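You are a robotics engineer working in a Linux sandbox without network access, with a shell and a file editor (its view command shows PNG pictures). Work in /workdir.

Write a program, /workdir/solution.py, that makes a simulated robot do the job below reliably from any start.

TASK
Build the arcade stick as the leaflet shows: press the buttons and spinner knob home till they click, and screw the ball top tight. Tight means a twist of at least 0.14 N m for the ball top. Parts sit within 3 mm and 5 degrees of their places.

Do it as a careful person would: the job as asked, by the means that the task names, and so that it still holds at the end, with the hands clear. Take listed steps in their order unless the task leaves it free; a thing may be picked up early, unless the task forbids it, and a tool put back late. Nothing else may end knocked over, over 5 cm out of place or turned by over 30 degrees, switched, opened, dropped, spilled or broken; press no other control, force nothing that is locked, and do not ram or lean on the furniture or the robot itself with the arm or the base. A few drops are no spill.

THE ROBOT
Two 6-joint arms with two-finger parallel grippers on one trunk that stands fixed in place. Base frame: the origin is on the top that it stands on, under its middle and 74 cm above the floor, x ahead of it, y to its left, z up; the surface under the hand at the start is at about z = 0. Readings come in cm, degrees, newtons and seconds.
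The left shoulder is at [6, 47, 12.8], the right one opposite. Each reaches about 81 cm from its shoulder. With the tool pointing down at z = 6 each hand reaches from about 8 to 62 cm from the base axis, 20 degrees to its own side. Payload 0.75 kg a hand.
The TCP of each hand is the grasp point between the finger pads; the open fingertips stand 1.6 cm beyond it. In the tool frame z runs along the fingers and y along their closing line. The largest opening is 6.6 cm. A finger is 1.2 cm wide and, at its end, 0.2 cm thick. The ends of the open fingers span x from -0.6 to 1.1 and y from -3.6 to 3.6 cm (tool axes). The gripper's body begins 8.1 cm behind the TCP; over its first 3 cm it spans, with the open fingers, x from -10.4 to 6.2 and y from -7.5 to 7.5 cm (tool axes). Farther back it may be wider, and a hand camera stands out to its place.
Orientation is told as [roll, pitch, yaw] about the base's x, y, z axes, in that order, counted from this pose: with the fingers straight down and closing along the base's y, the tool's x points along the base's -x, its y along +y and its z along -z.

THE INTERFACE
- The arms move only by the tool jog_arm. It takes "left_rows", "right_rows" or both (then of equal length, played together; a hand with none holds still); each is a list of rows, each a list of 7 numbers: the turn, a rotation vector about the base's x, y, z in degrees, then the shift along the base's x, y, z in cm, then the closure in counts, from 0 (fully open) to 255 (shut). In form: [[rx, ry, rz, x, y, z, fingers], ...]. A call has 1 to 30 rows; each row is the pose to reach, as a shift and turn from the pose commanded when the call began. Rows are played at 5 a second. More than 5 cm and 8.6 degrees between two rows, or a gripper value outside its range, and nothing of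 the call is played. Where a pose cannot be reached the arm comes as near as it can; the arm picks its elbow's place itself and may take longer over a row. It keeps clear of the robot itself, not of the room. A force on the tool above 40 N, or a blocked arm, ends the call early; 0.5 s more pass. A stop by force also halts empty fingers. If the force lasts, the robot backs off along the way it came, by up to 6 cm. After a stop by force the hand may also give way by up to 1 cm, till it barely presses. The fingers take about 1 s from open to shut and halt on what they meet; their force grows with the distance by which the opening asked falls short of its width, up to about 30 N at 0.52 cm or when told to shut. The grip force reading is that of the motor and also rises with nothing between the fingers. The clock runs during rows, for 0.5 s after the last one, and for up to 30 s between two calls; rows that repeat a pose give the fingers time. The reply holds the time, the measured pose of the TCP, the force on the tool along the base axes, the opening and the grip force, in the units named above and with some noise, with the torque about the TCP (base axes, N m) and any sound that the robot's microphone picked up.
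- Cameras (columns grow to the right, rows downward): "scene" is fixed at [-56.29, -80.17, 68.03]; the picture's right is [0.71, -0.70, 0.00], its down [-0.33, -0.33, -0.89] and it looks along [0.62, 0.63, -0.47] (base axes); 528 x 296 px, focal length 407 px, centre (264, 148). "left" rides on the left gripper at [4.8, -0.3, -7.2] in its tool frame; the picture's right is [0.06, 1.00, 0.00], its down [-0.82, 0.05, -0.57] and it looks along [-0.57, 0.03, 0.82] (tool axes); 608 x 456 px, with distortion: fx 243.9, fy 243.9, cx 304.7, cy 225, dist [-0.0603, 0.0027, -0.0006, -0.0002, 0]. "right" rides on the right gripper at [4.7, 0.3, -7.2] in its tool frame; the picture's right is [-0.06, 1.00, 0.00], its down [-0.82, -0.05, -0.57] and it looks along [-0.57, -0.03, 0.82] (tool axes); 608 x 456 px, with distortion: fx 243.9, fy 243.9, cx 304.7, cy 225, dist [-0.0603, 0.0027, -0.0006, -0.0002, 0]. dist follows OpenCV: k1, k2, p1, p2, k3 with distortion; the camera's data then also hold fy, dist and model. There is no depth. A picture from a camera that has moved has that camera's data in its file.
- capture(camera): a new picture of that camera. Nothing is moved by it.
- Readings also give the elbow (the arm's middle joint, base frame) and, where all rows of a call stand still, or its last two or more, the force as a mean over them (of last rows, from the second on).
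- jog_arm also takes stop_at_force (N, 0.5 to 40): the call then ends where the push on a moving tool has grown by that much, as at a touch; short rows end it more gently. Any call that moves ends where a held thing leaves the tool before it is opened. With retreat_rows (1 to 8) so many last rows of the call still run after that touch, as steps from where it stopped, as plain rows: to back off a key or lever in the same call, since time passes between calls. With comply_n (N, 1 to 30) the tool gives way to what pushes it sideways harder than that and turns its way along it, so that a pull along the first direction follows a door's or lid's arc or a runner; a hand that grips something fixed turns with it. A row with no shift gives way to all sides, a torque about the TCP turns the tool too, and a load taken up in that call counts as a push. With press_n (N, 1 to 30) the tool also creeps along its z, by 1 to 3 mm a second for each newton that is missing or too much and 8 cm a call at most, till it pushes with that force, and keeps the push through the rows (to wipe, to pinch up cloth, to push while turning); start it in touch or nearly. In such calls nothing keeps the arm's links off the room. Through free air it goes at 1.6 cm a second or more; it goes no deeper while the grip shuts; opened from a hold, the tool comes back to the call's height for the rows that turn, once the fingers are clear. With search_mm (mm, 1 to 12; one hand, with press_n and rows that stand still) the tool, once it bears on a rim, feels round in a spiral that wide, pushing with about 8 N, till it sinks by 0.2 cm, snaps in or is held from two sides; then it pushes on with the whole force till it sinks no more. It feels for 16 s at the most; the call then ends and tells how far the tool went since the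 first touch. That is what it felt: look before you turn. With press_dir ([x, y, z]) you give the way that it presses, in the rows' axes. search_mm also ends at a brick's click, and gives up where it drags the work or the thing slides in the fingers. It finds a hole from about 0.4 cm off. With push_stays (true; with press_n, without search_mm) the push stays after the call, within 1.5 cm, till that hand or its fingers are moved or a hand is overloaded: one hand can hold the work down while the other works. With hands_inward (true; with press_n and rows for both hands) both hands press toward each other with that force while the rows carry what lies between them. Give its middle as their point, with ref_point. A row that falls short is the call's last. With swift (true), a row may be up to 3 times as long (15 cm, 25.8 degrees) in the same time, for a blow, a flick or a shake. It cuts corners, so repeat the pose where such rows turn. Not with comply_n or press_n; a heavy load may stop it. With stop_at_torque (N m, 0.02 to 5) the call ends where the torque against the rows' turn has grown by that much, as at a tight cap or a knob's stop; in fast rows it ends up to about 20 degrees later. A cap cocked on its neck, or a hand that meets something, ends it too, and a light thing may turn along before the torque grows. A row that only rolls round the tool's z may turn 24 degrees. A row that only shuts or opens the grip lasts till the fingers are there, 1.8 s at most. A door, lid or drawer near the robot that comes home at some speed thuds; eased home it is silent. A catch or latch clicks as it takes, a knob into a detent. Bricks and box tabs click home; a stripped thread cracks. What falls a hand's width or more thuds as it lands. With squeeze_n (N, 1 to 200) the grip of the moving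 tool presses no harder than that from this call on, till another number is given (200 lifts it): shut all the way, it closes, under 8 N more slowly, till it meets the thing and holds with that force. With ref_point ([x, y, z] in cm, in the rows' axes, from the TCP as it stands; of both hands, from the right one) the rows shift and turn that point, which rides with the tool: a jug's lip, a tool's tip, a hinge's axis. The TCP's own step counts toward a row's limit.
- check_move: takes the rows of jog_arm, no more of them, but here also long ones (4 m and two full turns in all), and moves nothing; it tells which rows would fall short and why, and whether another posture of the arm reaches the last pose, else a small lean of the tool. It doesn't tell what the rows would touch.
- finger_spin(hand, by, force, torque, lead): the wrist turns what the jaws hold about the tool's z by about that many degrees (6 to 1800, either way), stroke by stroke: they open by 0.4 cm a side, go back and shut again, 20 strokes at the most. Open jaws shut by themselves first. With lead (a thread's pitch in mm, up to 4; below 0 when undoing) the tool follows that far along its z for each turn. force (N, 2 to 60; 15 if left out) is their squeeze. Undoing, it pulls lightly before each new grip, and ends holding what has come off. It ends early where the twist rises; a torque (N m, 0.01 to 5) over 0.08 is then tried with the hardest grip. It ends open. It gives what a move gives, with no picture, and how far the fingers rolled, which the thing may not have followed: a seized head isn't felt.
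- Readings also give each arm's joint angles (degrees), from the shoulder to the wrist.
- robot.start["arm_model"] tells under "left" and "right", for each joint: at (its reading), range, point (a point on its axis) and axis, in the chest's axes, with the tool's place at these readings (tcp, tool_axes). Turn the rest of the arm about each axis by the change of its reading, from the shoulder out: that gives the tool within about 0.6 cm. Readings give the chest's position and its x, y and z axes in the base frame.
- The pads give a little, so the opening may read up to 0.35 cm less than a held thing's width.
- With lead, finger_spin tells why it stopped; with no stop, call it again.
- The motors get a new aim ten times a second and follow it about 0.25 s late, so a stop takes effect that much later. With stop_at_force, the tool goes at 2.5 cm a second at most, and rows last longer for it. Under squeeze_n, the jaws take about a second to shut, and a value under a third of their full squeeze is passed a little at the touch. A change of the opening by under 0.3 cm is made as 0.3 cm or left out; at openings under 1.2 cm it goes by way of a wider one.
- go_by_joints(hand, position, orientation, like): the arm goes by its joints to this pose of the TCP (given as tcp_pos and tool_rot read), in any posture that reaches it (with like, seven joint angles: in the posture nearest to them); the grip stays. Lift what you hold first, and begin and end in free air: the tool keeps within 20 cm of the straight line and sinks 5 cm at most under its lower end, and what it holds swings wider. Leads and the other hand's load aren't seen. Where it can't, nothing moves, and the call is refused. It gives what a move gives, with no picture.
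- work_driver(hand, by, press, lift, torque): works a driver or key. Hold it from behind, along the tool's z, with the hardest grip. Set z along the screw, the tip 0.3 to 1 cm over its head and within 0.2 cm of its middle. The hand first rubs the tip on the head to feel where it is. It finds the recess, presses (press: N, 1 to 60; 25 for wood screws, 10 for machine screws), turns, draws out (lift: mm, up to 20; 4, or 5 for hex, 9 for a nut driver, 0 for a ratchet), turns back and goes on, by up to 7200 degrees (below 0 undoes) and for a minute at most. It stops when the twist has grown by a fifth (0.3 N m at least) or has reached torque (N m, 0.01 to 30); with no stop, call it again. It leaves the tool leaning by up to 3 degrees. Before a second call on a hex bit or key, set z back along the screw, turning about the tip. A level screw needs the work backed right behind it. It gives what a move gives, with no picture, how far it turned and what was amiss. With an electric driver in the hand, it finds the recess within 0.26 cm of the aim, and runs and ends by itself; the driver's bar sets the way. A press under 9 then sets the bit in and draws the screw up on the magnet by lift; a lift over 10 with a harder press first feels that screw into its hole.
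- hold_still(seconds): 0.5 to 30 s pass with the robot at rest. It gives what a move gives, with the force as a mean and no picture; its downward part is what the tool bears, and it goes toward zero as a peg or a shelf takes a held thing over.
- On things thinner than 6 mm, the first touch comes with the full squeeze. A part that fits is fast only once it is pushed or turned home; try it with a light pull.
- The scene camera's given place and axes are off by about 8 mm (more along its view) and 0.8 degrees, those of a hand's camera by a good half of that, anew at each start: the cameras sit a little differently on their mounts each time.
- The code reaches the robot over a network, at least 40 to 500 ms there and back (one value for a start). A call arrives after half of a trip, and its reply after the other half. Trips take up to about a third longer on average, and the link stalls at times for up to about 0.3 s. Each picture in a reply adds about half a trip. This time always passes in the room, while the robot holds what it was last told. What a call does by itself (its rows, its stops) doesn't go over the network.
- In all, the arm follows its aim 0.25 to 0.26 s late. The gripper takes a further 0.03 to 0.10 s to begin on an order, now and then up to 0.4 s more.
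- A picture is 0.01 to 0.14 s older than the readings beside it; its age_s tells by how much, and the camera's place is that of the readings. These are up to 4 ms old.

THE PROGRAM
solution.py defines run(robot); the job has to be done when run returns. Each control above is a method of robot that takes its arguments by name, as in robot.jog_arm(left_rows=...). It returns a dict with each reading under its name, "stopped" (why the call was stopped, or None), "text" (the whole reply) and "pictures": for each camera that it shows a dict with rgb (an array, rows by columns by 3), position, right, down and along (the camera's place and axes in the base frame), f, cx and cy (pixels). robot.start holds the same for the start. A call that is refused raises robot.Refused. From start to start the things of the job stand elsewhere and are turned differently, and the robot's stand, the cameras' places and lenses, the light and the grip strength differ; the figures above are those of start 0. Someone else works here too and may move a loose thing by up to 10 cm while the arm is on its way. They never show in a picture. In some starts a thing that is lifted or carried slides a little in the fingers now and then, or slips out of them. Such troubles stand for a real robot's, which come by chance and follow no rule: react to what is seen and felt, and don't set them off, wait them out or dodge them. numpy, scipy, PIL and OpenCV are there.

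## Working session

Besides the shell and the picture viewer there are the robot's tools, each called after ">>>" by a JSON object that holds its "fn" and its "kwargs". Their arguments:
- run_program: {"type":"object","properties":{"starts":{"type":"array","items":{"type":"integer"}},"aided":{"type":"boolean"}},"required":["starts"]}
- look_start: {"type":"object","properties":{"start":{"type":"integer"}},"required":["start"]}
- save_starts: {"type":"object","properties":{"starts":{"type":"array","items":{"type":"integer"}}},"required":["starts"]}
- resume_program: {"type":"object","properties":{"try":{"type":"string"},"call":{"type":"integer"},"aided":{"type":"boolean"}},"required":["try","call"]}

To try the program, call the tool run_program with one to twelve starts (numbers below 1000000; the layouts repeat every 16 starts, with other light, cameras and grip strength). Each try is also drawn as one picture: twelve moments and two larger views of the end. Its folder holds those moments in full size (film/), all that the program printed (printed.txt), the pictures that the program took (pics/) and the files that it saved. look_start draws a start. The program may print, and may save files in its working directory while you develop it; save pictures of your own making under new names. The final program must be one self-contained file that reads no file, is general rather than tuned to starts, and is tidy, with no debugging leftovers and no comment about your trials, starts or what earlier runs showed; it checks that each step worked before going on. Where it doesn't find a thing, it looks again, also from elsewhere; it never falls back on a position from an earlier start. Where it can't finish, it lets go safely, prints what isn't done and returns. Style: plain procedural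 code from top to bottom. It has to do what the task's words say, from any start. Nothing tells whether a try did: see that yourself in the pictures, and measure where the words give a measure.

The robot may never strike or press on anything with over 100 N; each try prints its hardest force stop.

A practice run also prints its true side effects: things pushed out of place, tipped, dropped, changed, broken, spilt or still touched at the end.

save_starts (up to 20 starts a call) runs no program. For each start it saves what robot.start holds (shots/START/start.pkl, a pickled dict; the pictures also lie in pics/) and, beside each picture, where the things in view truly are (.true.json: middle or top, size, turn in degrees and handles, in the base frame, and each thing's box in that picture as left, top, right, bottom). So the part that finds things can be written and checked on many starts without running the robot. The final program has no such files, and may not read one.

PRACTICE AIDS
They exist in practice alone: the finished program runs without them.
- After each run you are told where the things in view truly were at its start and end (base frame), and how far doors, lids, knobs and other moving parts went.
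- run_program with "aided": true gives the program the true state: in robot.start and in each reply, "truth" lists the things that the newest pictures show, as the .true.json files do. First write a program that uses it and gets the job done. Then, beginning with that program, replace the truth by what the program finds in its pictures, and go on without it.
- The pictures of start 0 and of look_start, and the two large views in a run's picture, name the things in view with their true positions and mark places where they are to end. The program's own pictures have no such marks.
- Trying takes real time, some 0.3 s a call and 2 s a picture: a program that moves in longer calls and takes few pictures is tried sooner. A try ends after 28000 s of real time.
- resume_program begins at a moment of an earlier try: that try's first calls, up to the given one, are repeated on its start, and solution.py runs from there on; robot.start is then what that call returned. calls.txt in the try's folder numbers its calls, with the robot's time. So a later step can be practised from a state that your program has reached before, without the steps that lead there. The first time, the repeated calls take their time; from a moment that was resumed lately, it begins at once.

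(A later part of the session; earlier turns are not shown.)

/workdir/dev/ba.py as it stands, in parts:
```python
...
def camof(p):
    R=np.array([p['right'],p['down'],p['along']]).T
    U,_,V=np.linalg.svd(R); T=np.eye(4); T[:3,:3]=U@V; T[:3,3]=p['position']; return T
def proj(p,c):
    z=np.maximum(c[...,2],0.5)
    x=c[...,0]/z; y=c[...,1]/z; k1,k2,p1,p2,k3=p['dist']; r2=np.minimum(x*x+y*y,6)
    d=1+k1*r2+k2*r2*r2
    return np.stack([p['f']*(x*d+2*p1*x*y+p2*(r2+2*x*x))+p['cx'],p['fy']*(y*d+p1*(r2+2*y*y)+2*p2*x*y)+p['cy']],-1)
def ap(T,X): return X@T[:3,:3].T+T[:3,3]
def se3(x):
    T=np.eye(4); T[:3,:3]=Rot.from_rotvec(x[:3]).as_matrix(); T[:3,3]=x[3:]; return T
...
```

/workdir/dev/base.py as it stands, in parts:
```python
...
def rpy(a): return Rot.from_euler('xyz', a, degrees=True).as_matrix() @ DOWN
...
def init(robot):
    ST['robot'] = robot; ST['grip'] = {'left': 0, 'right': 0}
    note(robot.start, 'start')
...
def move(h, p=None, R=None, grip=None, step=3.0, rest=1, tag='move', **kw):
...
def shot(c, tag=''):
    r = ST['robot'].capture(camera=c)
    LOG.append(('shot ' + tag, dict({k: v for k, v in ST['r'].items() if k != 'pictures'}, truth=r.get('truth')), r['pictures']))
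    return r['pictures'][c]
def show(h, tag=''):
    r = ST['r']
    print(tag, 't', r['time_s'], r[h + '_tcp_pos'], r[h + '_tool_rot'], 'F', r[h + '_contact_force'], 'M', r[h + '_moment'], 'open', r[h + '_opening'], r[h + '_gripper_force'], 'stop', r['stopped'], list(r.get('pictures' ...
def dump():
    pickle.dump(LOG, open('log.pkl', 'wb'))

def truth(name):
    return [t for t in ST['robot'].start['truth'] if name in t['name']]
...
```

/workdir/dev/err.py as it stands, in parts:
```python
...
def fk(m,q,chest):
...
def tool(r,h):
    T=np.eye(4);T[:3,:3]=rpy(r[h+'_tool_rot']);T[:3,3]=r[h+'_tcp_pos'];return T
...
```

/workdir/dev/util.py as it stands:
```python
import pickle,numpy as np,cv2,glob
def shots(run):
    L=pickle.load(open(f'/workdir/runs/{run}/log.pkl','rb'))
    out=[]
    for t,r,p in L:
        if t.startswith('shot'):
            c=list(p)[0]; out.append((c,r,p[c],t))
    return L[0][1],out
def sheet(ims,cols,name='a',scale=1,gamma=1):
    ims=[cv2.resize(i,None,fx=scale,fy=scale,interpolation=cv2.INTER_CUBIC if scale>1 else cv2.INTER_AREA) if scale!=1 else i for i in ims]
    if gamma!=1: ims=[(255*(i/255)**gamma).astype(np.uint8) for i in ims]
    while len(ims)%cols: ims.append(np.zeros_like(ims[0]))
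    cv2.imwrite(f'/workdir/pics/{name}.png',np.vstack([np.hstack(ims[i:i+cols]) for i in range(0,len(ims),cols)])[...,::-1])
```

```bash
cd /workdir/dev && cat > err2.py <<'E'
from err import *
import sys
def feats(v,h):
    r=v['r'];Tt=tool(r,h);F,ax,pt=fk(v['start']['arm_model'][h],r[h+'_joint angles'],[0,0,12.8])
    return Tt,ax,pt
XN={'left':[4.74,-.29,-7.14],'right':[4.75,.31,-7.19]}
def torques(Tt,ax,pt):
    # rough masses
    ms=[(0.8,(pt[1]+pt[2])/2,1),(0.9,(pt[2]+pt[4])/2,2),(0.9,pt[4]+Tt[:3,2]*9,4)]
    tau=np.zeros(6)
    for m,c,last in ms:
        for j in range(last+1): tau[j]+=ax[j]@np.cross(c-pt[j],[0,0,-9.81*m])/100
    return tau
def run_fit(use,verbose=False):
  tot=[]
  for run in ('004_start0','004_start2','004_start6','004_start13'):
    vs=[v for v in V if v['run']==run and v['inl']>.85 and v['ok'].sum()>120]
    F=[feats(v,v['h']) for v in vs]
    def res(x):
        out=[]
        for v,(Tt,ax,pt) in zip(vs,F):
            a=x[:30] if v['h']=='left' else x[30:60]
            tau=torques(Tt,ax,pt)
            dq=a[:6]+a[12:18]*tau
            T=Tt.copy()
            for j in range(5,-1,-1):
                S=np.eye(4);S[:3,:3]=Rot.from_rotvec(ax[j]*np.radians(dq[j])).as_matrix();S[:3,3]=pt[j]-S[:3,:3]@pt[j];T=S@T
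            X=np.linalg.inv(Tt)@camof(v['p']);X[:3,3]=XN[v['h']]
            B=se3([*np.radians(a[18:21]),*a[21:24]])
            C=B@T@X@se3([*np.radians(a[6:9]),*a[9:12]])
            Ct=v['Tc']@se3([0,0,np.radians(x[60]),*x[61:64]])@np.linalg.inv(v['T'])
            E=np.linalg.inv(C)@Ct
            out+=[*Rot.from_matrix(E[:3,:3]).as_rotvec(degrees=True)/.1,*E[:3,3]/.04]
        sd=np.array(([3]*6+[.5]*3+[.4]*3+[use[0]]*6+[use[1]]*6+[1]*6)*2+[.3,.03,.03,.05])
        return np.r_[out,x/sd]
    s=least_squares(res,np.zeros(64),loss='soft_l1')
    e=res(s.x)[:-64].reshape(-1,6)*[.1,.1,.1,.04,.04,.04]
    tot.append(e)
    if verbose:
        print(run,e.std(0),'case',s.x[60:])
        for a in (s.x[:30],s.x[30:60]): print('   off',a[:6],'cam',a[6:12],'comp',a[12:18],'base',a[18:24])
  print(use,np.vstack(tot).std(0))
run_fit((1e-4,1e-4),1);run_fit((1,1e-4),1);run_fit((1,.5),1)
E
time python3 err2.py
```

```text
004_start0 [0.07 0.09 0.04 0.06 0.05 0.03] case [ 0.21 -0.07  0.02  0.31]
   off [ 0.27  0.18  0.15 -1.23  0.12 -0.16] cam [ 0.08  0.11  0.07  0.01 -0.38 -0.27] comp [ 0. -0. -0.  0. -0. -0.] base [ 0. -0. -0. -0. -0. -0.]
   off [ 1.8   0.31 -0.3  -3.36 -1.44 -0.71] cam [-0.28 -0.18 -0.09 -0.5  -0.34  1.22] comp [ 0. -0. -0.  0.  0. -0.] base [-0. -0. -0. -0.  0.  0.]
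004_start2 [0.08 0.09 0.05 0.04 0.03 0.03] case [-1.08  0.49  0.01  0.46]
   off [ 0.33 -0.82  0.54  2.51 -3.34  3.17] cam [ 0.31  0.27  0.07  0.32 -0.09 -0.36] comp [-0.  0.  0.  0.  0.  0.] base [-0.  0.  0. -0.  0. -0.]
   off [-0.2   0.2   0.03 -1.8   1.85  2.21] cam [ 0.14  0.01  0.04  0.09  0.29 -0.62] comp [ 0.  0. -0.  0.  0.  0.] base [-0. -0.  0.  0.  0. -0.]
004_start6 [0.8  0.87 0.36 0.18 0.31 0.21] case [ 0.18 -0.   -0.21  0.02]
   off [ 0.42  0.7  -0.19 -2.85  1.47 -2.93] cam [-0.06  0.37  0.46 -0.34  0.14  0.98] comp [ 0. -0.  0. -0.  0.  0.] base [ 0.  0. -0.  0. -0. -0.]
   off [ 0.63  1.42 -0.55 -3.29  2.18  2.07] cam [ 0.03  0.06  0.09  0.1  -0.17  1.04] comp [-0. -0. -0. -0.  0. -0.] base [-0. -0.  0.  0.  0. -0.]
004_start13 [0.09 0.1  0.04 0.06 0.04 0.02] case [-0.13  0.24 -0.01  0.36]
   off [ 0.4   0.29 -0.28 -0.45 -1.41  0.03] cam [-0.25  0.03  0.03 -0.04  0.27  0.  ] comp [-0. -0. -0.  0. -0. -0.] base [ 0. -0.  0. -0. -0. -0.]
   off [ 1.08  0.01 -0.16 -2.85 -1.03  1.98] cam [-0.01  0.04  0.11 -0.18 -0.13 -0.05] comp [ 0. -0.  0.  0.  0. -0.] base [-0.  0. -0. -0.  0. -0.]
(0.0001, 0.0001) [0.31 0.33 0.14 0.09 0.12 0.08]
004_start0 [0.07 0.09 0.05 0.06 0.05 0.03] case [ 0.2  -0.05  0.03  0.26]
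   off [ 0.28  0.29  0.47 -1.22  0.06 -0.16] cam [ 0.08  0.12  0.07  0.01 -0.39 -0.25] comp [-0.   -0.01 -0.08  0.19 -0.14 -0.  ] base [ 0. -0. -0. -0. -0. -0.]
   off [ 1.8   0.36  1.13 -3.37 -1.44 -0.7 ] cam [-0.28 -0.16 -0.08 -0.51 -0.37  1.28] comp [-0.   -0.01 -0.35  0.68  0.62  0.  ] base [-0. -0. -0. -0.  0.  0.]
004_start2 [0.07 0.08 0.05 0.04 0.03 0.03] case [-1.08  0.48  0.01  0.39]
   off [ 0.33 -0.92 -0.46  2.52 -3.36  3.17] cam [ 0.28  0.3   0.08  0.32 -0.12 -0.31] comp [-0.    0.01  0.27  0.74  0.15  0.  ] base [-0.  0.  0. -0.  0. -0.]
   off [-0.18  0.2   0.75 -1.81  1.83  2.21] cam [ 0.15  0.02  0.05  0.09  0.25 -0.57] comp [ 0.    0.   -0.18  0.35  0.65 -0.  ] base [-0. -0.  0.  0.  0. -0.]
004_start6 [0.81 0.87 0.36 0.18 0.31 0.21] case [ 0.06 -0.01 -0.12  0.02]
   off [ 0.31  1.01 -1.97 -2.87  1.17 -3.13] cam [-0.07  0.37  0.46 -0.31  0.24  0.86] comp [-0.   -0.04  0.51 -0.16 -0.25  0.  ] base [ 0.  0. -0.  0. -0. -0.]
   off [ 0.53  2.31 -0.7  -3.31  1.84  2.1 ] cam [-0.01  0.09  0.11  0.11 -0.05  0.85] comp [-0.   -0.1   0.08 -0.01  0.22 -0.  ] base [-0.  0.  0.  0.  0. -0.]
004_start13 [0.09 0.1  0.04 0.06 0.04 0.02] case [-0.12  0.26 -0.01  0.31]
   off [ 0.38  0.45 -0.24 -0.45 -1.45  0.01] cam [-0.26  0.03  0.02 -0.04  0.26  0.01] comp [-0.   -0.02 -0.01  0.11 -0.03  0.  ] base [ 0. -0.  0. -0. -0. -0.]
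   off [ 1.05  0.08 -0.34 -2.86 -1.11  1.95] cam [-0.01  0.04  0.11 -0.18 -0.13 -0.04] comp [-0.   -0.01  0.06  0.05  0.04 -0.  ] base [-0.  0. -0. -0.  0. -0.]
(1, 0.0001) [0.31 0.33 0.14 0.09 0.12 0.08]
004_start0 [0.06 0.07 0.03 0.02 0.03 0.02] case [0.1  0.   0.   0.01]
   off [ 0.13 -0.46  0.89 -1.1   0.49 -0.34] cam [ 0.07  0.09  0.05  0.03 -0.3  -0.46] comp [ 0.    0.02 -0.16 -0.09 -0.05  0.  ] base [ 0.09 -0.1  -0.09  0.08 -0.26 -0.89]
   off [ 1.36 -0.82  1.94 -3.45 -1.52 -1.16] cam [-0.28 -0.13 -0.08 -0.53 -0.31  1.13] comp [ 0.    0.02 -0.4   0.52  0.8   0.  ] base [-0.33  0.24 -0.14 -0.28  0.37 -0.74]
004_start2 [0.06 0.07 0.04 0.03 0.02 0.02] case [-0.3   0.    0.    0.01]
   off [-0.33 -0.75 -0.78  2.18 -2.98  2.8 ] cam [ 0.26  0.26  0.05  0.36 -0.01 -0.41] comp [ 0.    0.    0.18  0.49  0.07 -0.  ] base [-0.01  0.38  0.52 -0.87 -0.02 -0.59]
   off [ 0.2  -0.21  1.43 -1.64  2.    2.15] cam [ 0.15  0.02  0.05  0.09  0.32 -0.68] comp [ 0.    0.01 -0.34  0.21  0.51 -0.  ] base [-0.19 -0.08  0.34  0.41  0.12 -0.81]
004_start6 [0.8  0.87 0.36 0.2  0.31 0.2 ] case [ 0.06 -0.   -0.    0.01]
   off [ 0.72 -0.97 -0.37 -2.84  1.75 -2.31] cam [-0.1   0.37  0.43 -0.38  0.1   0.96] comp [ 0.    0.04  0.25  0.54 -0.19  0.  ] base [ 0.33  0.13 -0.48  0.58 -0.14 -0.65]
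   off [ 0.4   1.34 -0.57 -3.05  2.35  2.13] cam [-0.    0.07  0.1   0.1  -0.08  0.9 ] comp [-0.   -0.05  0.07 -0.09  0.18 -0.  ] base [-0.16 -0.19  0.21  0.23  0.09 -0.49]
004_start13 [0.06 0.09 0.04 0.04 0.03 0.02] case [-0.03  0.    0.    0.01]
   off [ 0.29 -0.34 -0.03 -0.5  -1.29 -0.19] cam [-0.26  0.02  0.03 -0.04  0.33 -0.09] comp [-0.    0.01 -0.02 -0.21 -0.05  0.  ] base [ 0.25  0.17  0.21 -0.33 -0.18 -0.78]
   off [ 1.1  -0.75  0.19 -3.13 -1.04  1.74] cam [-0.02  0.04  0.11 -0.18  0.02 -0.24] comp [-0.    0.01 -0.02 -0.2   0.07 -0.  ] base [-0.31  0.46 -0.18 -0.32  0.2  -0.83]
(1, 0.5) [0.3  0.33 0.14 0.08 0.12 0.08]
real	2m30.871s
user	2m53.774s
sys	0m0.073s
```

```bash
cd /workdir/dev && python3 - <<'E'
s=open('base.py').read()
s=s.replace("    print(tag, 't',","    say(tag, 't',")
s+='''
def say(*a):
    with open('say.txt','a') as f: print(*a,file=f)
'''
open('base.py','w').write(s)
E
cat > e3.py <<'E'
def run(robot):
    init(robot)
    for h,s in (('left',1),('right',-1)):
        move(h,[35,s*47,22],rpy([0,0,0]))
        move(h,[42,s*50,9],rpy([0,35,0]))
        for g in (0,60,120,180,230,255,120,0):
            move(h,grip=g,rest=5); show(h,g); shot(h,'finger')
        move(h,[35,s*47,22],rpy([0,0,0]))
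    if abs(truth('case')[0]['centre'][0]-29.8)<.1:
        h='left'
        for name,xy,z in (('small',(26.7,35.3),1.2),('ball',(26.3,28.3),1.6),('knob',(51.2,43.3),.9),('washer',(36.9,33.2),1.6)):
            for pit,d in ((-35,3),(0,5)):
                R=rpy([0,pit,0]); p=np.array([*xy,z])-R[:,2]*d-R[:,0]*0+[0,0,1.5]
                if name!='knob': R=rpy([0,pit,-50]); p=np.array([*xy,z])-R[:,2]*d+[0,0,2.5]
                move(h,p+[0,0,8],R); move(h,p,R); move(h,p,R); show(h,name); shot(h,name); move(h,p+[0,0,8],R)
        for name,xy,z in (('stick',(28.7,12),8),('spin',(36.6,12.6),6)):
            for pit,d in ((-35,3),(0,5)):
                R=rpy([0,pit,-70]); p=np.array([*xy,z])-R[:,2]*d+[0,0,2.5]
                move(h,[*p[:2],20],R); move(h,p,R); move(h,p,R); show(h,name); shot(h,name); move(h,[*p[:2],20],R)
        move(h,[35,47,22],rpy([0,0,0]))
        h='right'
        for name,xy,z in (('large',(38.1,-33.2),1.2),):
            for pit,d in ((-35,2),(0,4)):
                R=rpy([0,pit,0]); p=np.array([*xy,z])-R[:,2]*d+[0,0,2.5]
                move(h,[*p[:2],15],R); move(h,p,R); move(h,p,R); show(h,name); shot(h,name); move(h,[*p[:2],15],R)
    dump()
E
cat base.py e3.py > ../solution.py
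```

```text
(no output)
```

>>> {"fn": "run_program", "kwargs": {"starts": [0,13,14], "aided": true}}

```text
start 0: the program ran to its end; ended at 145 s after 109 calls; force stops 0; side effects: none; picture: runs/005_start0/film.png
truly, at the start (base frame, cm): arcade stick case middle [29.8, 2.0, 4.6], turned -90.0 degrees; shaft sleeve middle [27.0, 23.0, 1.3], turned 143.0 degrees; dust washer middle [36.9, 33.2, 2.1], turned -113.0 degrees; large arcade button middle [35.9, -19.2, 1.2], turned -164.0 degrees; large arcade button middle [12.8, -3.4, 1.2], turned 25.0 degrees; large arcade button middle [52.4, -26.3, 1.2], turned 15.0 degrees; large arcade button middle [25.9, -18.9, 1.2], turned 171.0 degrees; large arcade button middle [4.1, -30.6, 1.2], turned -28.0 degrees; large arcade button middle [43.6, 7.7, 1.2], turned 101.0 degrees; large arcade button middle [23.1, -32.0, 1.2], turned 27.0 degrees; large arcade button middle [38.1, -33.2, 1.2], turned 86.0 degrees; small arcade button middle [10.9, 29.5, 1.2], turned -159.0 degrees; small arcade button middle [26.7, 35.3, 1.2], turned -54.0 degrees; small arcade button middle [47.1, 31.3, 1.2], turned -7.0 degrees; small arcade button middle [12.0, 11.3, 1.2], turned -17.0 degrees; spinner knob middle [51.2, 43.3, 0.9], turned 29.0 degrees
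truly, at the end (base frame, cm): arcade stick case middle [29.8, 2.0, 4.6], turned -90.0 degrees; dust washer middle [36.9, 33.2, 2.1], turned -113.0 degrees; large arcade button middle [35.9, -19.2, 1.2], turned -164.0 degrees; large arcade button middle [12.8, -3.4, 1.2], turned 25.0 degrees; large arcade button middle [52.4, -26.3, 1.2], turned 15.0 degrees; large arcade button middle [25.9, -18.9, 1.2], turned 171.0 degrees; large arcade button middle [4.1, -30.6, 1.2], turned -28.0 degrees; large arcade button middle [43.6, 7.7, 1.2], turned 101.0 degrees; large arcade button middle [23.1, -32.0, 1.2], turned 27.0 degrees; large arcade button middle [38.1, -33.2, 1.2], turned 86.0 degrees; small arcade button middle [10.9, 29.5, 1.2], turned -159.0 degrees; small arcade button middle [26.7, 35.3, 1.2], turned -54.0 degrees; small arcade button middle [47.1, 31.3, 1.2], turned -7.0 degrees; small arcade button middle [12.0, 11.3, 1.2], turned -17.0 degrees; spinner knob middle [51.2, 43.3, 0.9], turned 29.0 degrees; ball top middle [26.3, 28.3, 1.6], turned 87.0 degrees

start 13: the program ran to its end; ended at 52 s after 38 calls; force stops 0; side effects: none; picture: runs/005_start13/film.png
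truly, at the start (base frame, cm): arcade stick case middle [26.1, -6.0, 4.6], turned -4.0 degrees; shaft sleeve middle [21.9, 26.0, 1.3], turned -50.0 degrees; dust washer middle [41.9, 32.1, 2.1], turned -106.0 degrees; large arcade button middle [41.4, -46.8, 1.2], turned 9.0 degrees; large arcade button middle [23.1, -31.7, 1.2], turned -156.0 degrees; large arcade button middle [50.8, -39.3, 1.2], turned -156.0 degrees; large arcade button middle [28.7, -21.8, 1.2], turned 94.0 degrees; large arcade button middle [39.9, -22.6, 1.2], turned 90.0 degrees; large arcade button middle [32.0, -46.6, 1.2], turned 91.0 degrees; large arcade button middle [49.9, -20.8, 1.2], turned 129.0 degrees; large arcade button middle [30.3, -28.8, 1.2], turned -52.0 degrees; small arcade button middle [23.4, 38.7, 1.2], turned -88.0 degrees; small arcade button middle [34.8, 13.0, 1.2], turned 176.0 degrees; small arcade button middle [41.7, 17.2, 1.2], turned -56.0 degrees; small arcade button middle [48.3, 5.2, 1.2], turned 168.0 degrees; spinner knob middle [37.1, 46.0, 0.9], turned -101.0 degrees
truly, at the end (base frame, cm): arcade stick case middle [26.1, -6.0, 4.6], turned -4.0 degrees; shaft sleeve middle [21.9, 26.0, 1.3], turned -50.0 degrees; dust washer middle [41.9, 32.1, 2.1], turned -106.0 degrees; large arcade button middle [41.4, -46.8, 1.2], turned 9.0 degrees; large arcade button middle [23.1, -31.7, 1.2], turned -156.0 degrees; large arcade button middle [50.8, -39.3, 1.2], turned -156.0 degrees; large arcade button middle [28.7, -21.8, 1.2], turned 94.0 degrees; large arcade button middle [39.9, -22.6, 1.2], turned 90.0 degrees; large arcade button middle [32.0, -46.6, 1.2], turned 91.0 degrees; large arcade button middle [49.9, -20.8, 1.2], turned 129.0 degrees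; large arcade button middle [30.3, -28.8, 1.2], turned -52.0 degrees; small arcade button middle [23.4, 38.7, 1.2], turned -88.0 degrees; small arcade button middle [34.8, 13.0, 1.2], turned 176.0 degrees; small arcade button middle [41.7, 17.2, 1.2], turned -56.0 degrees; small arcade button middle [48.3, 5.2, 1.2], turned 168.0 degrees; spinner knob middle [37.1, 46.0, 0.9], turned -101.0 degrees

start 14: the program ran to its end; ended at 52 s after 38 calls; force stops 0; side effects: none; picture: runs/005_start14/film.png
truly, at the start (base frame, cm): arcade stick case middle [34.5, 17.2, 4.6], turned -89.0 degrees; shaft sleeve middle [37.8, 59.9, 1.3], turned 151.0 degrees; dust washer middle [37.2, 46.0, 2.1], turned -91.0 degrees; large arcade button middle [38.5, -6.9, 1.2], turned -84.0 degrees; large arcade button middle [41.9, -14.1, 1.2], turned -176.0 degrees; large arcade button middle [12.4, 12.0, 1.2], turned 150.0 degrees; large arcade button middle [33.0, -14.6, 1.2], turned 78.0 degrees; large arcade button middle [16.6, -24.8, 1.2], turned -124.0 degrees; large arcade button middle [47.9, -3.1, 1.2], turned -117.0 degrees; large arcade button middle [14.4, -6.5, 1.2], turned 111.0 degrees; large arcade button middle [8.4, 6.3, 1.2], turned 3.0 degrees; small arcade button middle [17.8, 55.0, 1.2], turned 127.0 degrees; small arcade button middle [44.6, 58.2, 1.2], turned 164.0 degrees; small arcade button middle [46.4, 40.0, 1.2], turned -175.0 degrees; small arcade button middle [53.0, 47.9, 1.2], turned 108.0 degrees; spinner knob middle [19.5, 42.9, 0.9], turned -12.0 degrees
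truly, at the end (base frame, cm): arcade stick case middle [34.5, 17.2, 4.6], turned -89.0 degrees; shaft sleeve middle [37.8, 59.9, 1.3], turned 151.0 degrees; dust washer middle [37.2, 46.0, 2.1], turned -91.0 degrees; large arcade button middle [38.5, -6.9, 1.2], turned -84.0 degrees; large arcade button middle [41.9, -14.1, 1.2], turned -176.0 degrees; large arcade button middle [12.4, 12.0, 1.2], turned 150.0 degrees; large arcade button middle [33.0, -14.6, 1.2], turned 78.0 degrees; large arcade button middle [16.6, -24.8, 1.2], turned -124.0 degrees; large arcade button middle [47.9, -3.1, 1.2], turned -117.0 degrees; large arcade button middle [14.4, -6.5, 1.2], turned 111.0 degrees; large arcade button middle [8.4, 6.3, 1.2], turned 3.0 degrees; small arcade button middle [17.8, 55.0, 1.2], turned 127.0 degrees; small arcade button middle [44.6, 58.2, 1.2], turned 164.0 degrees; small arcade button middle [46.4, 40.0, 1.2], turned -175.0 degrees; small arcade button middle [53.0, 47.9, 1.2], turned 108.0 degrees; ball top middle [14.8, 20.6, 1.6], turned -63.0 degrees
```

```bash
cd /workdir/dev; ls ../runs; grep -o '^[0-9]* \|open.*stop' ../runs/005_start0/say.txt | head -16 | paste - -; python3 -c "
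from util import *
s,S=shots('005_start0')
sheet([x[2]['rgb'] for x in S[:6]],3,gamma=0.7)
sheet([x[2]['rgb'][40:300,175:435] for x in S[16:]],4,'b',scale=1.8,gamma=0.7)
"
```

```text
002_start6
003_start0
004_start0
004_start13
004_start2
004_start6
005_start0
005_start13
005_start14
0 	open 6.61 0.1 stop
60 	open 5.02 0.1 stop
120 	open 3.5 0.1 stop
180 	open 1.9 0.0 stop
230 	open 0.61 0.1 stop
255 	open 0.0 23.8 stop
120 	open 3.5 0.0 stop
0 	open 6.61 0.1 stop
```

View /workdir/pics/a.png

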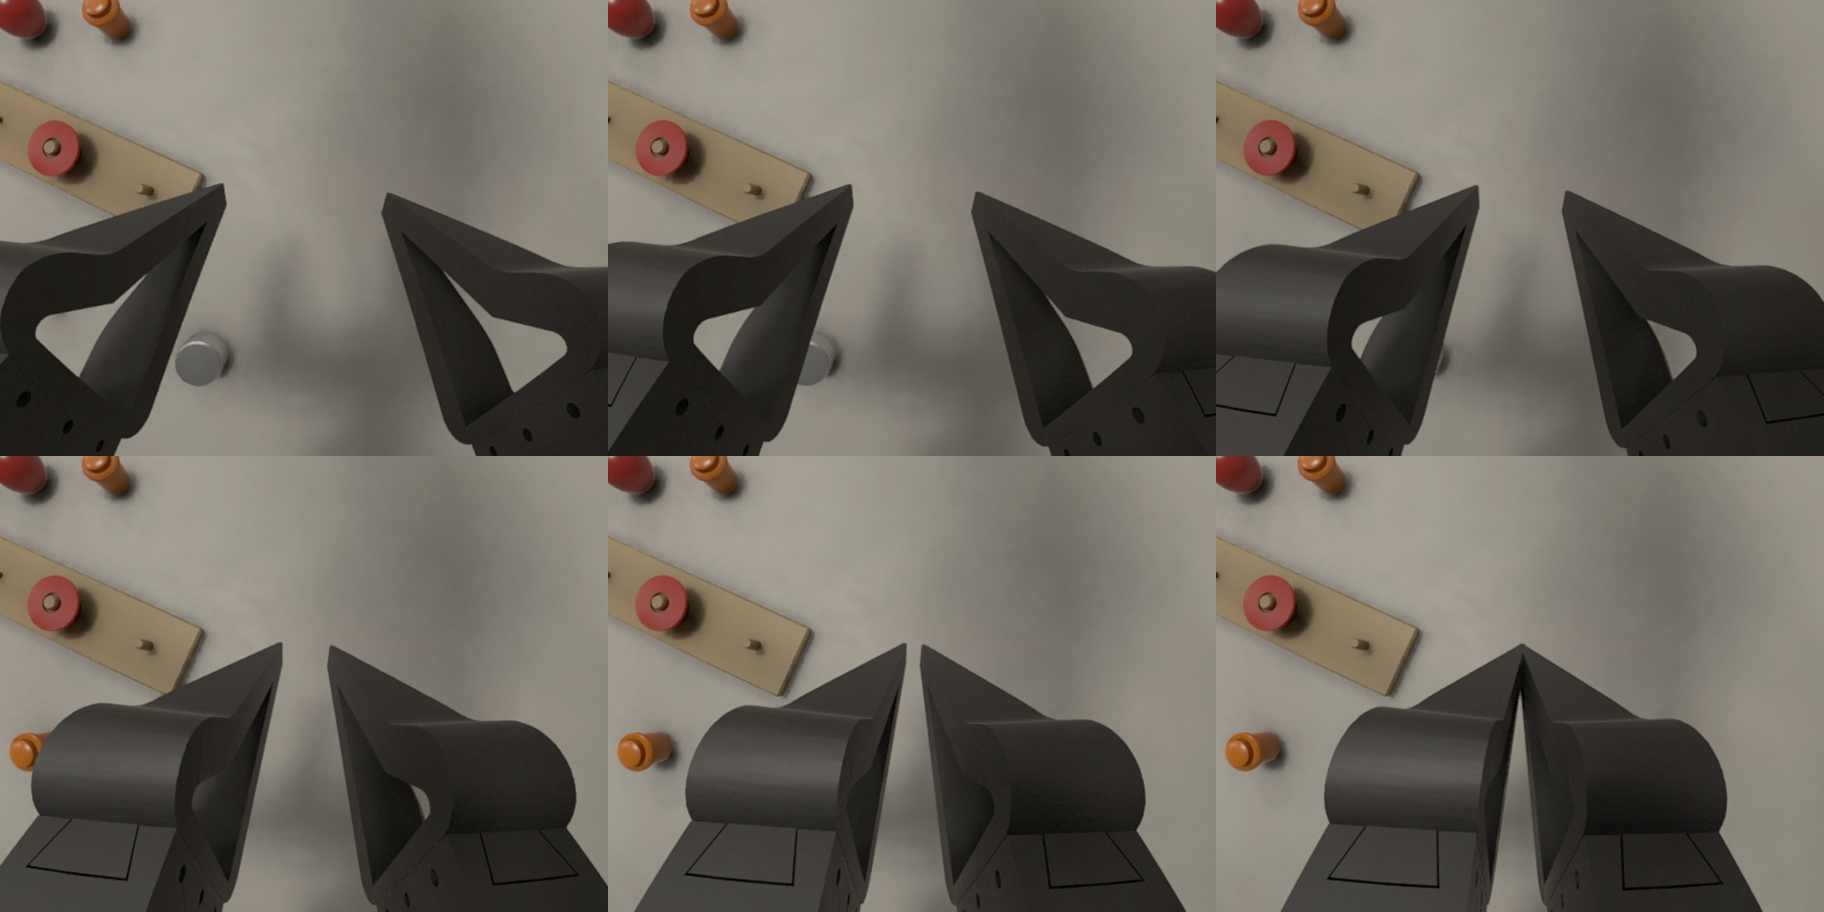

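View /workdir/pics/b.png

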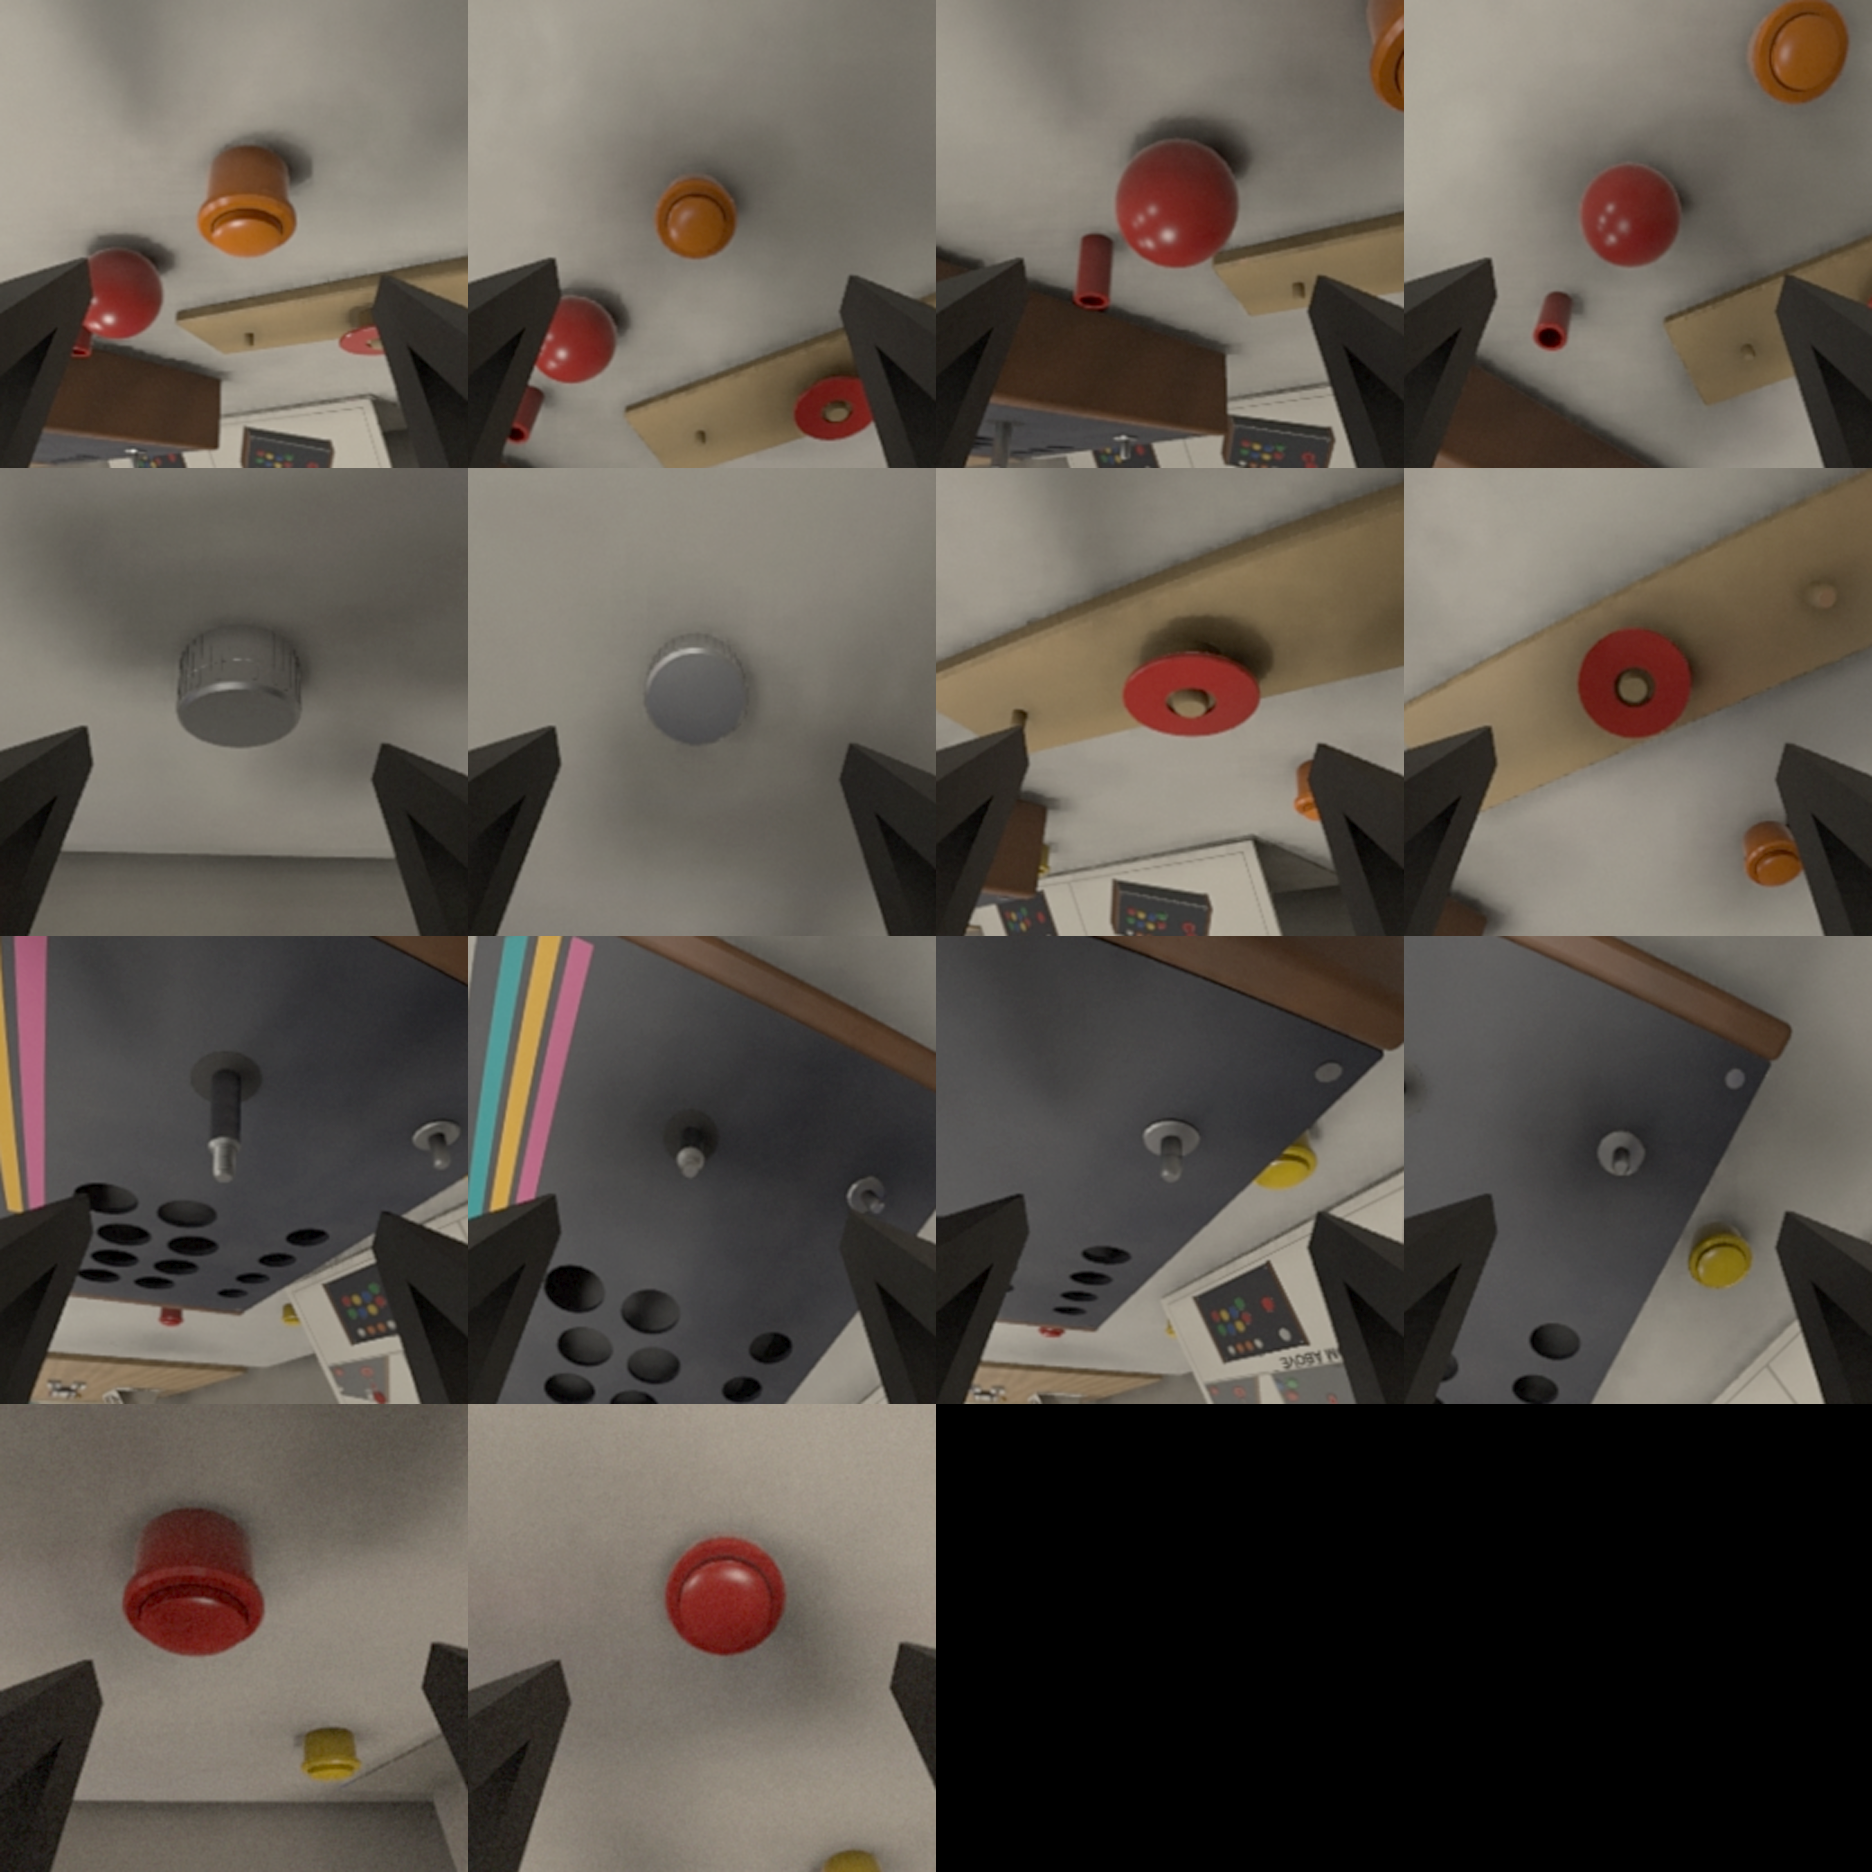

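```bash
cd /workdir/dev && cat > fing.py <<'E'
from err import *
XT={'left':[4.8,-.3,-7.2],'right':[4.7,.3,-7.2]}
def mount(h):
    s=1 if h=='left' else -1
    return s
F=dict(ax=.5,ay=.1,az=1.6,dx=2.0,dy=1.6,bx=-.6,by=0.,bz=1.6,cx=-.9,cy=0.2,a2y=.0,a2x=.5)
def model(F,o):
    P=[];Q=[];S=[]
    A=np.array([F['ax'],F['ay'],F['az']]);D=np.array([F['dx'],F['dy'],-1.5]);B=np.array([F['bx'],F['by'],F['bz']]);C=np.array([F['cx'],F['cy'],-3.]);A2=np.array([F['ax'],F['a2y'],F['az']])
    for s in (-1,1):
        for a,b,ts in ((D,A,np.linspace(.3,.95,14)),(A2,B,np.linspace(.25,.75,5)),(B,C,np.linspace(.05,.9,14))):
            for t in ts:
                P.append((a+(b-a)*t+[0,o/2,0])*[1,s,1]);Q.append((b-a)*[1,s,1]);S.append(s)
    return np.array(P),np.array(Q),np.array(S)
def meas(v,T,P,Q,S,L):
    p=v['p'];q=proj(p,ap(T,P));t=proj(p,ap(T,P+.01*Q))-q;t/=np.linalg.norm(t,axis=1)[:,None]
    n=np.stack([-t[:,1],t[:,0]],1)*S[:,None]
    s=np.arange(-L-1,L+1.01,.5);m=(q[:,None]+s[None,:,None]*n[:,None]).astype(np.float32)
    f=cv2.remap(v['img'],m[...,0],m[...,1],cv2.INTER_LINEAR);g=f[:,4:]-f[:,:-4];s=s[2:-2];k=np.clip(g.argmax(1),1,len(s)-2);i=np.arange(len(P))
    a,b,d=g[i,k-1],g[i,k],g[i,k+1];off=s[k]+.25*np.clip((a-d)/np.minimum(a-2*b+d,-1e-6),-2,2)
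    return q+off[:,None]*n,n,b>12
cams=[]
for run in ('005_start0','005_start13','005_start14'):
    s,S=shots(run)
    for h in ('left','right'):
        vs=[dict(p=p,o=r[h+'_opening'],img=cv2.GaussianBlur(p['rgb'].astype(np.float32).mean(2),(0,0),.7),X=np.linalg.inv(tool(r,h))@camof(p)) for c,r,p,t in S if c==h and 'finger' in t and r[h+'_opening']>1]
        X=np.eye(4);X[:3,:3]=Rot.from_matrix([v['X'][:3,:3] for v in vs]).mean().as_matrix();X[:3,3]=np.mean([v['X'][:3,3] for v in vs],0)
        cams.append((run,h,X,vs));print(h,X[:3,3],X[:3,:3].T.ravel().round(4).tolist())
keys=[k for k in F if k not in('bx','bz')]
x=np.r_[[F[k] for k in keys],np.zeros(6*len(cams))]
def TT(x,i):
    a=x[len(keys)+6*i:][:6];X=cams[i][2].copy();X[:3,3]+=a[3:];X[:3,:3]=Rot.from_rotvec(a[:3],degrees=True).as_matrix()@X[:3,:3];return np.linalg.inv(X)
for L in (25,20,12,6,3,3):
    Fx={**F,**dict(zip(keys,x))}
    for i,c in enumerate(cams):
        for v in c[3]: v['m']=meas(v,TT(x,i),*model(Fx,v['o']),L)
    def res(x):
        Fx={**F,**dict(zip(keys,x))};out=[]
        for i,c in enumerate(cams):
            for v in c[3]:
                Q,n,ok=v['m'];out.append(np.sum((proj(v['p'],ap(TT(x,i),model(Fx,v['o'])[0]))-Q)*n,1)*ok/(L/8))
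        return np.r_[np.concatenate(out),x[len(keys):]/np.tile([.1]*3+[.2]*3,len(cams)),(x[:len(keys)]-[F[k] for k in keys])*.3]
    s=least_squares(res,x,loss='cauchy',max_nfev=12);x=s.x
    print(L,np.median(abs(s.fun))*L/8,dict(zip(keys,x.round(3).tolist())))
print(x[len(keys):].reshape(-1,6))
v=cams[1][3][0];im=v['p']['rgb'].copy();im=cv2.resize(im,None,fx=3,fy=3)
for q in proj(v['p'],ap(TT(x,1),model({**F,**dict(zip(keys,x))},v['o'])[0])): cv2.circle(im,tuple((q*3+1).round().astype(int)),2,(0,255,0),-1)
sheet([im[450:1200,300:1500]],1,gamma=.6)
E
time python3 fing.py
```

```text
left [ 4.75 -0.31 -7.12] [0.0586, 0.9983, -0.0017, -0.8165, 0.0469, -0.5754, -0.5743, 0.0351, 0.8179]
right [ 4.78  0.36 -7.17] [-0.0607, 0.9982, -0.0014, -0.8167, -0.0504, -0.5749, -0.5739, -0.0337, 0.8182]
left [ 4.73 -0.31 -7.15] [0.0605, 0.9982, 0.0012, -0.8163, 0.0502, -0.5754, -0.5744, 0.0338, 0.8179]
right [ 4.85  0.3  -7.14] [-0.0595, 0.9982, 0.0009, -0.8166, -0.0482, -0.5751, -0.5741, -0.0349, 0.8181]
left [ 4.77 -0.3  -7.13] [0.059, 0.9983, 0.0003, -0.8165, 0.0484, -0.5753, -0.5743, 0.0336, 0.8179]
right [ 4.55  0.34 -6.95] [-0.0604, 0.9982, 0.0001, -0.8164, -0.0493, -0.5754, -0.5743, -0.0348, 0.8179]
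25 0.48029640091217657 {'ax': 0.585, 'ay': 3.216, 'az': 1.347, 'dx': 0.918, 'dy': 3.834, 'by': 0.027, 'cx': -2.002, 'cy': 0.427, 'a2y': -0.054, 'a2x': 0.5}
20 0.17089888591211316 {'ax': -0.509, 'ay': 3.374, 'az': 1.816, 'dx': 0.733, 'dy': 2.593, 'by': -0.007, 'cx': -2.285, 'cy': 0.466, 'a2y': 0.053, 'a2x': 0.5}
12 0.21395486385372645 {'ax': -0.243, 'ay': 1.987, 'az': 1.998, 'dx': 0.821, 'dy': 2.183, 'by': -0.006, 'cx': -2.298, 'cy': 0.468, 'a2y': 0.089, 'a2x': 0.5}
6 0.111827469892796 {'ax': 0.154, 'ay': 0.706, 'az': 1.846, 'dx': 0.926, 'dy': 1.767, 'by': -0.006, 'cx': -2.292, 'cy': 0.464, 'a2y': 0.055, 'a2x': 0.5}
3 0.09223366109944969 {'ax': 0.36, 'ay': 0.227, 'az': 1.634, 'dx': 0.995, 'dy': 1.546, 'by': -0.005, 'cx': -2.292, 'cy': 0.464, 'a2y': 0.003, 'a2x': 0.5}
3 0.09007713944592351 {'ax': 0.383, 'ay': 0.181, 'az': 1.589, 'dx': 0.991, 'dy': 1.527, 'by': -0.005, 'cx': -2.299, 'cy': 0.464, 'a2y': -0.003, 'a2x': 0.5}
[[-0.13  0.39 -0.27 -0.04 -0.05 -0.17]
 [ 0.4  -0.08 -0.19 -0.88 -0.61  0.89]
 [-0.32 -0.   -0.35 -0.71 -0.08 -0.25]
 [ 0.    0.27  0.49 -0.49 -0.13 -0.21]
 [-0.07 -0.04 -0.36  0.18  0.11 -0.37]
 [-0.27  0.51  0.48  0.28  0.55 -1.11]]
real	0m44.275s
user	0m49.339s
sys	0m0.139s
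```

View /workdir/pics/a.png

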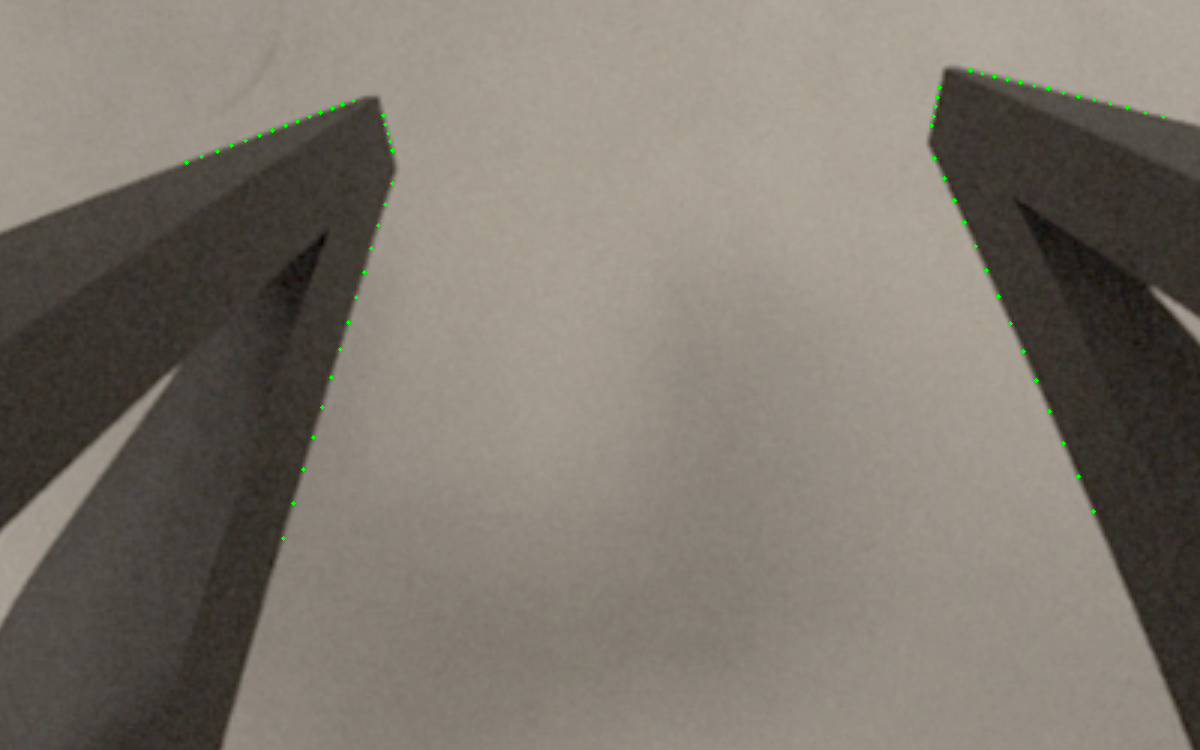

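```bash
cd /workdir/dev && python3 - <<'E'
from err import *
np.set_printoptions(precision=4)
for s in range(16):
    d=pickle.load(open(f'../shots/{s}/start.pkl','rb'))
    o=[]
    for h in ('left','right'):
        X=np.linalg.inv(tool(d,h))@camof(d['pictures'][h]); m=d['arm_model'][h];P=np.array(m['point'])
        o+=[*X[:3,3].round(2),*Rot.from_matrix(X[:3,:3]).as_euler('xyz',degrees=True).round(1)]
    p=d['pictures']['left']
    print(s,np.array(o),np.linalg.norm(P[3]-P[1]).round(2),np.linalg.norm(P[5]-P[3]).round(2),np.linalg.norm(P[5]-m['tcp']).round(2),p['cx'],p['cy'],p['dist'][0],d['left_opening'])
E
python3 - <<'E'
import sys; sys.path.insert(0,'/workdir/dev')
from util import *
s,S=shots('005_start0')
ims=[]
for i,(x,y) in ((16,(312,150)),(28,(283,148)),(20,(308,160)),(24,(301,140)),(26,(305,160)),(22,(316,160)),(18,(263,188)),(29,(318,146))):
    ims.append(S[i][2]['rgb'][y-48:y+48,x-48:x+48])
sheet(ims,4,scale=5,gamma=.6)
E
```

```text
0 [  4.78  -0.3   -7.13 -35.1    0.    86.6    4.77   0.34  -7.19 -35.     0.    93.5 ] 30.59 29.99 19.97 304.7 225.0 -0.0603 6.61
1 [  4.68  -0.28  -7.12 -35.     0.1   86.5    4.75   0.19  -7.19 -35.    -0.    93.4 ] 30.58 30.0 19.97 304.7 225.0 -0.0603 6.6
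2 [  4.71  -0.27  -7.13 -35.1    0.    86.6    4.82   0.22  -7.17 -35.2    0.    93.4 ] 30.59 30.0 19.97 304.7 225.0 -0.0603 6.6
3 [  4.72  -0.31  -7.15 -35.1    0.1   86.6    4.8    0.26  -7.18 -35.1    0.1   93.5 ] 30.59 30.0 19.97 304.7 225.0 -0.0603 6.6
4 [  4.7   -0.32  -7.13 -35.1    0.    86.5    4.84   0.28  -7.2  -35.    -0.    93.4 ] 30.59 30.01 19.97 304.7 225.0 -0.0603 6.59
5 [  4.77  -0.25  -7.11 -35.1    0.    86.5    4.7    0.27  -7.17 -35.1   -0.    93.4 ] 30.58 30.0 19.97 304.7 225.0 -0.0603 6.6
6 [  4.76  -0.3   -7.14 -35.1    0.1   86.7    4.74   0.33  -7.16 -35.1    0.1   93.5 ] 30.59 30.0 19.98 304.7 225.0 -0.0603 6.6
7 [  4.77  -0.31  -7.14 -35.     0.1   86.5    4.74   0.34  -7.18 -35.     0.    93.4 ] 30.59 30.0 19.97 304.7 225.0 -0.0603 6.6
8 [  4.74  -0.29  -7.12 -35.    -0.    86.5    4.82   0.27  -7.18 -35.     0.    93.3 ] 30.59 30.0 19.97 304.7 225.0 -0.0603 6.6
9 [  4.74  -0.23  -7.16 -35.1   -0.    86.6    4.71   0.27  -7.2  -35.    -0.    93.4 ] 30.59 30.0 19.97 304.7 225.0 -0.0603 6.61
10 [  4.79  -0.28  -7.14 -35.     0.1   86.6    4.72   0.35  -7.19 -35.1    0.1   93.5 ] 30.58 30.0 19.98 304.7 225.0 -0.0603 6.59
11 [  4.79  -0.32  -7.12 -35.1    0.    86.7    4.72   0.36  -7.19 -35.1   -0.    93.5 ] 30.59 30.0 19.98 304.7 225.0 -0.0603 6.59
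12 [  4.71  -0.29  -7.14 -35.1   -0.    86.6    4.77   0.24  -7.16 -35.1    0.    93.4 ] 30.59 30.0 19.98 304.7 225.0 -0.0603 6.6
13 [  4.73  -0.34  -7.12 -35.1   -0.1   86.5    4.83   0.3   -7.19 -35.1   -0.1   93.4 ] 30.58 30.0 19.97 304.7 225.0 -0.0603 6.6
14 [  4.79  -0.3   -7.15 -35.1   -0.    86.6    4.55   0.33  -6.94 -35.1   -0.    93.4 ] 30.59 30.0 19.98 304.7 225.0 -0.0603 6.59
15 [  4.71  -0.3   -7.18 -35.    -0.    86.5    4.81   0.25  -7.19 -35.    -0.    93.4 ] 30.59 30.0 19.97 304.7 225.0 -0.0603 6.61
```

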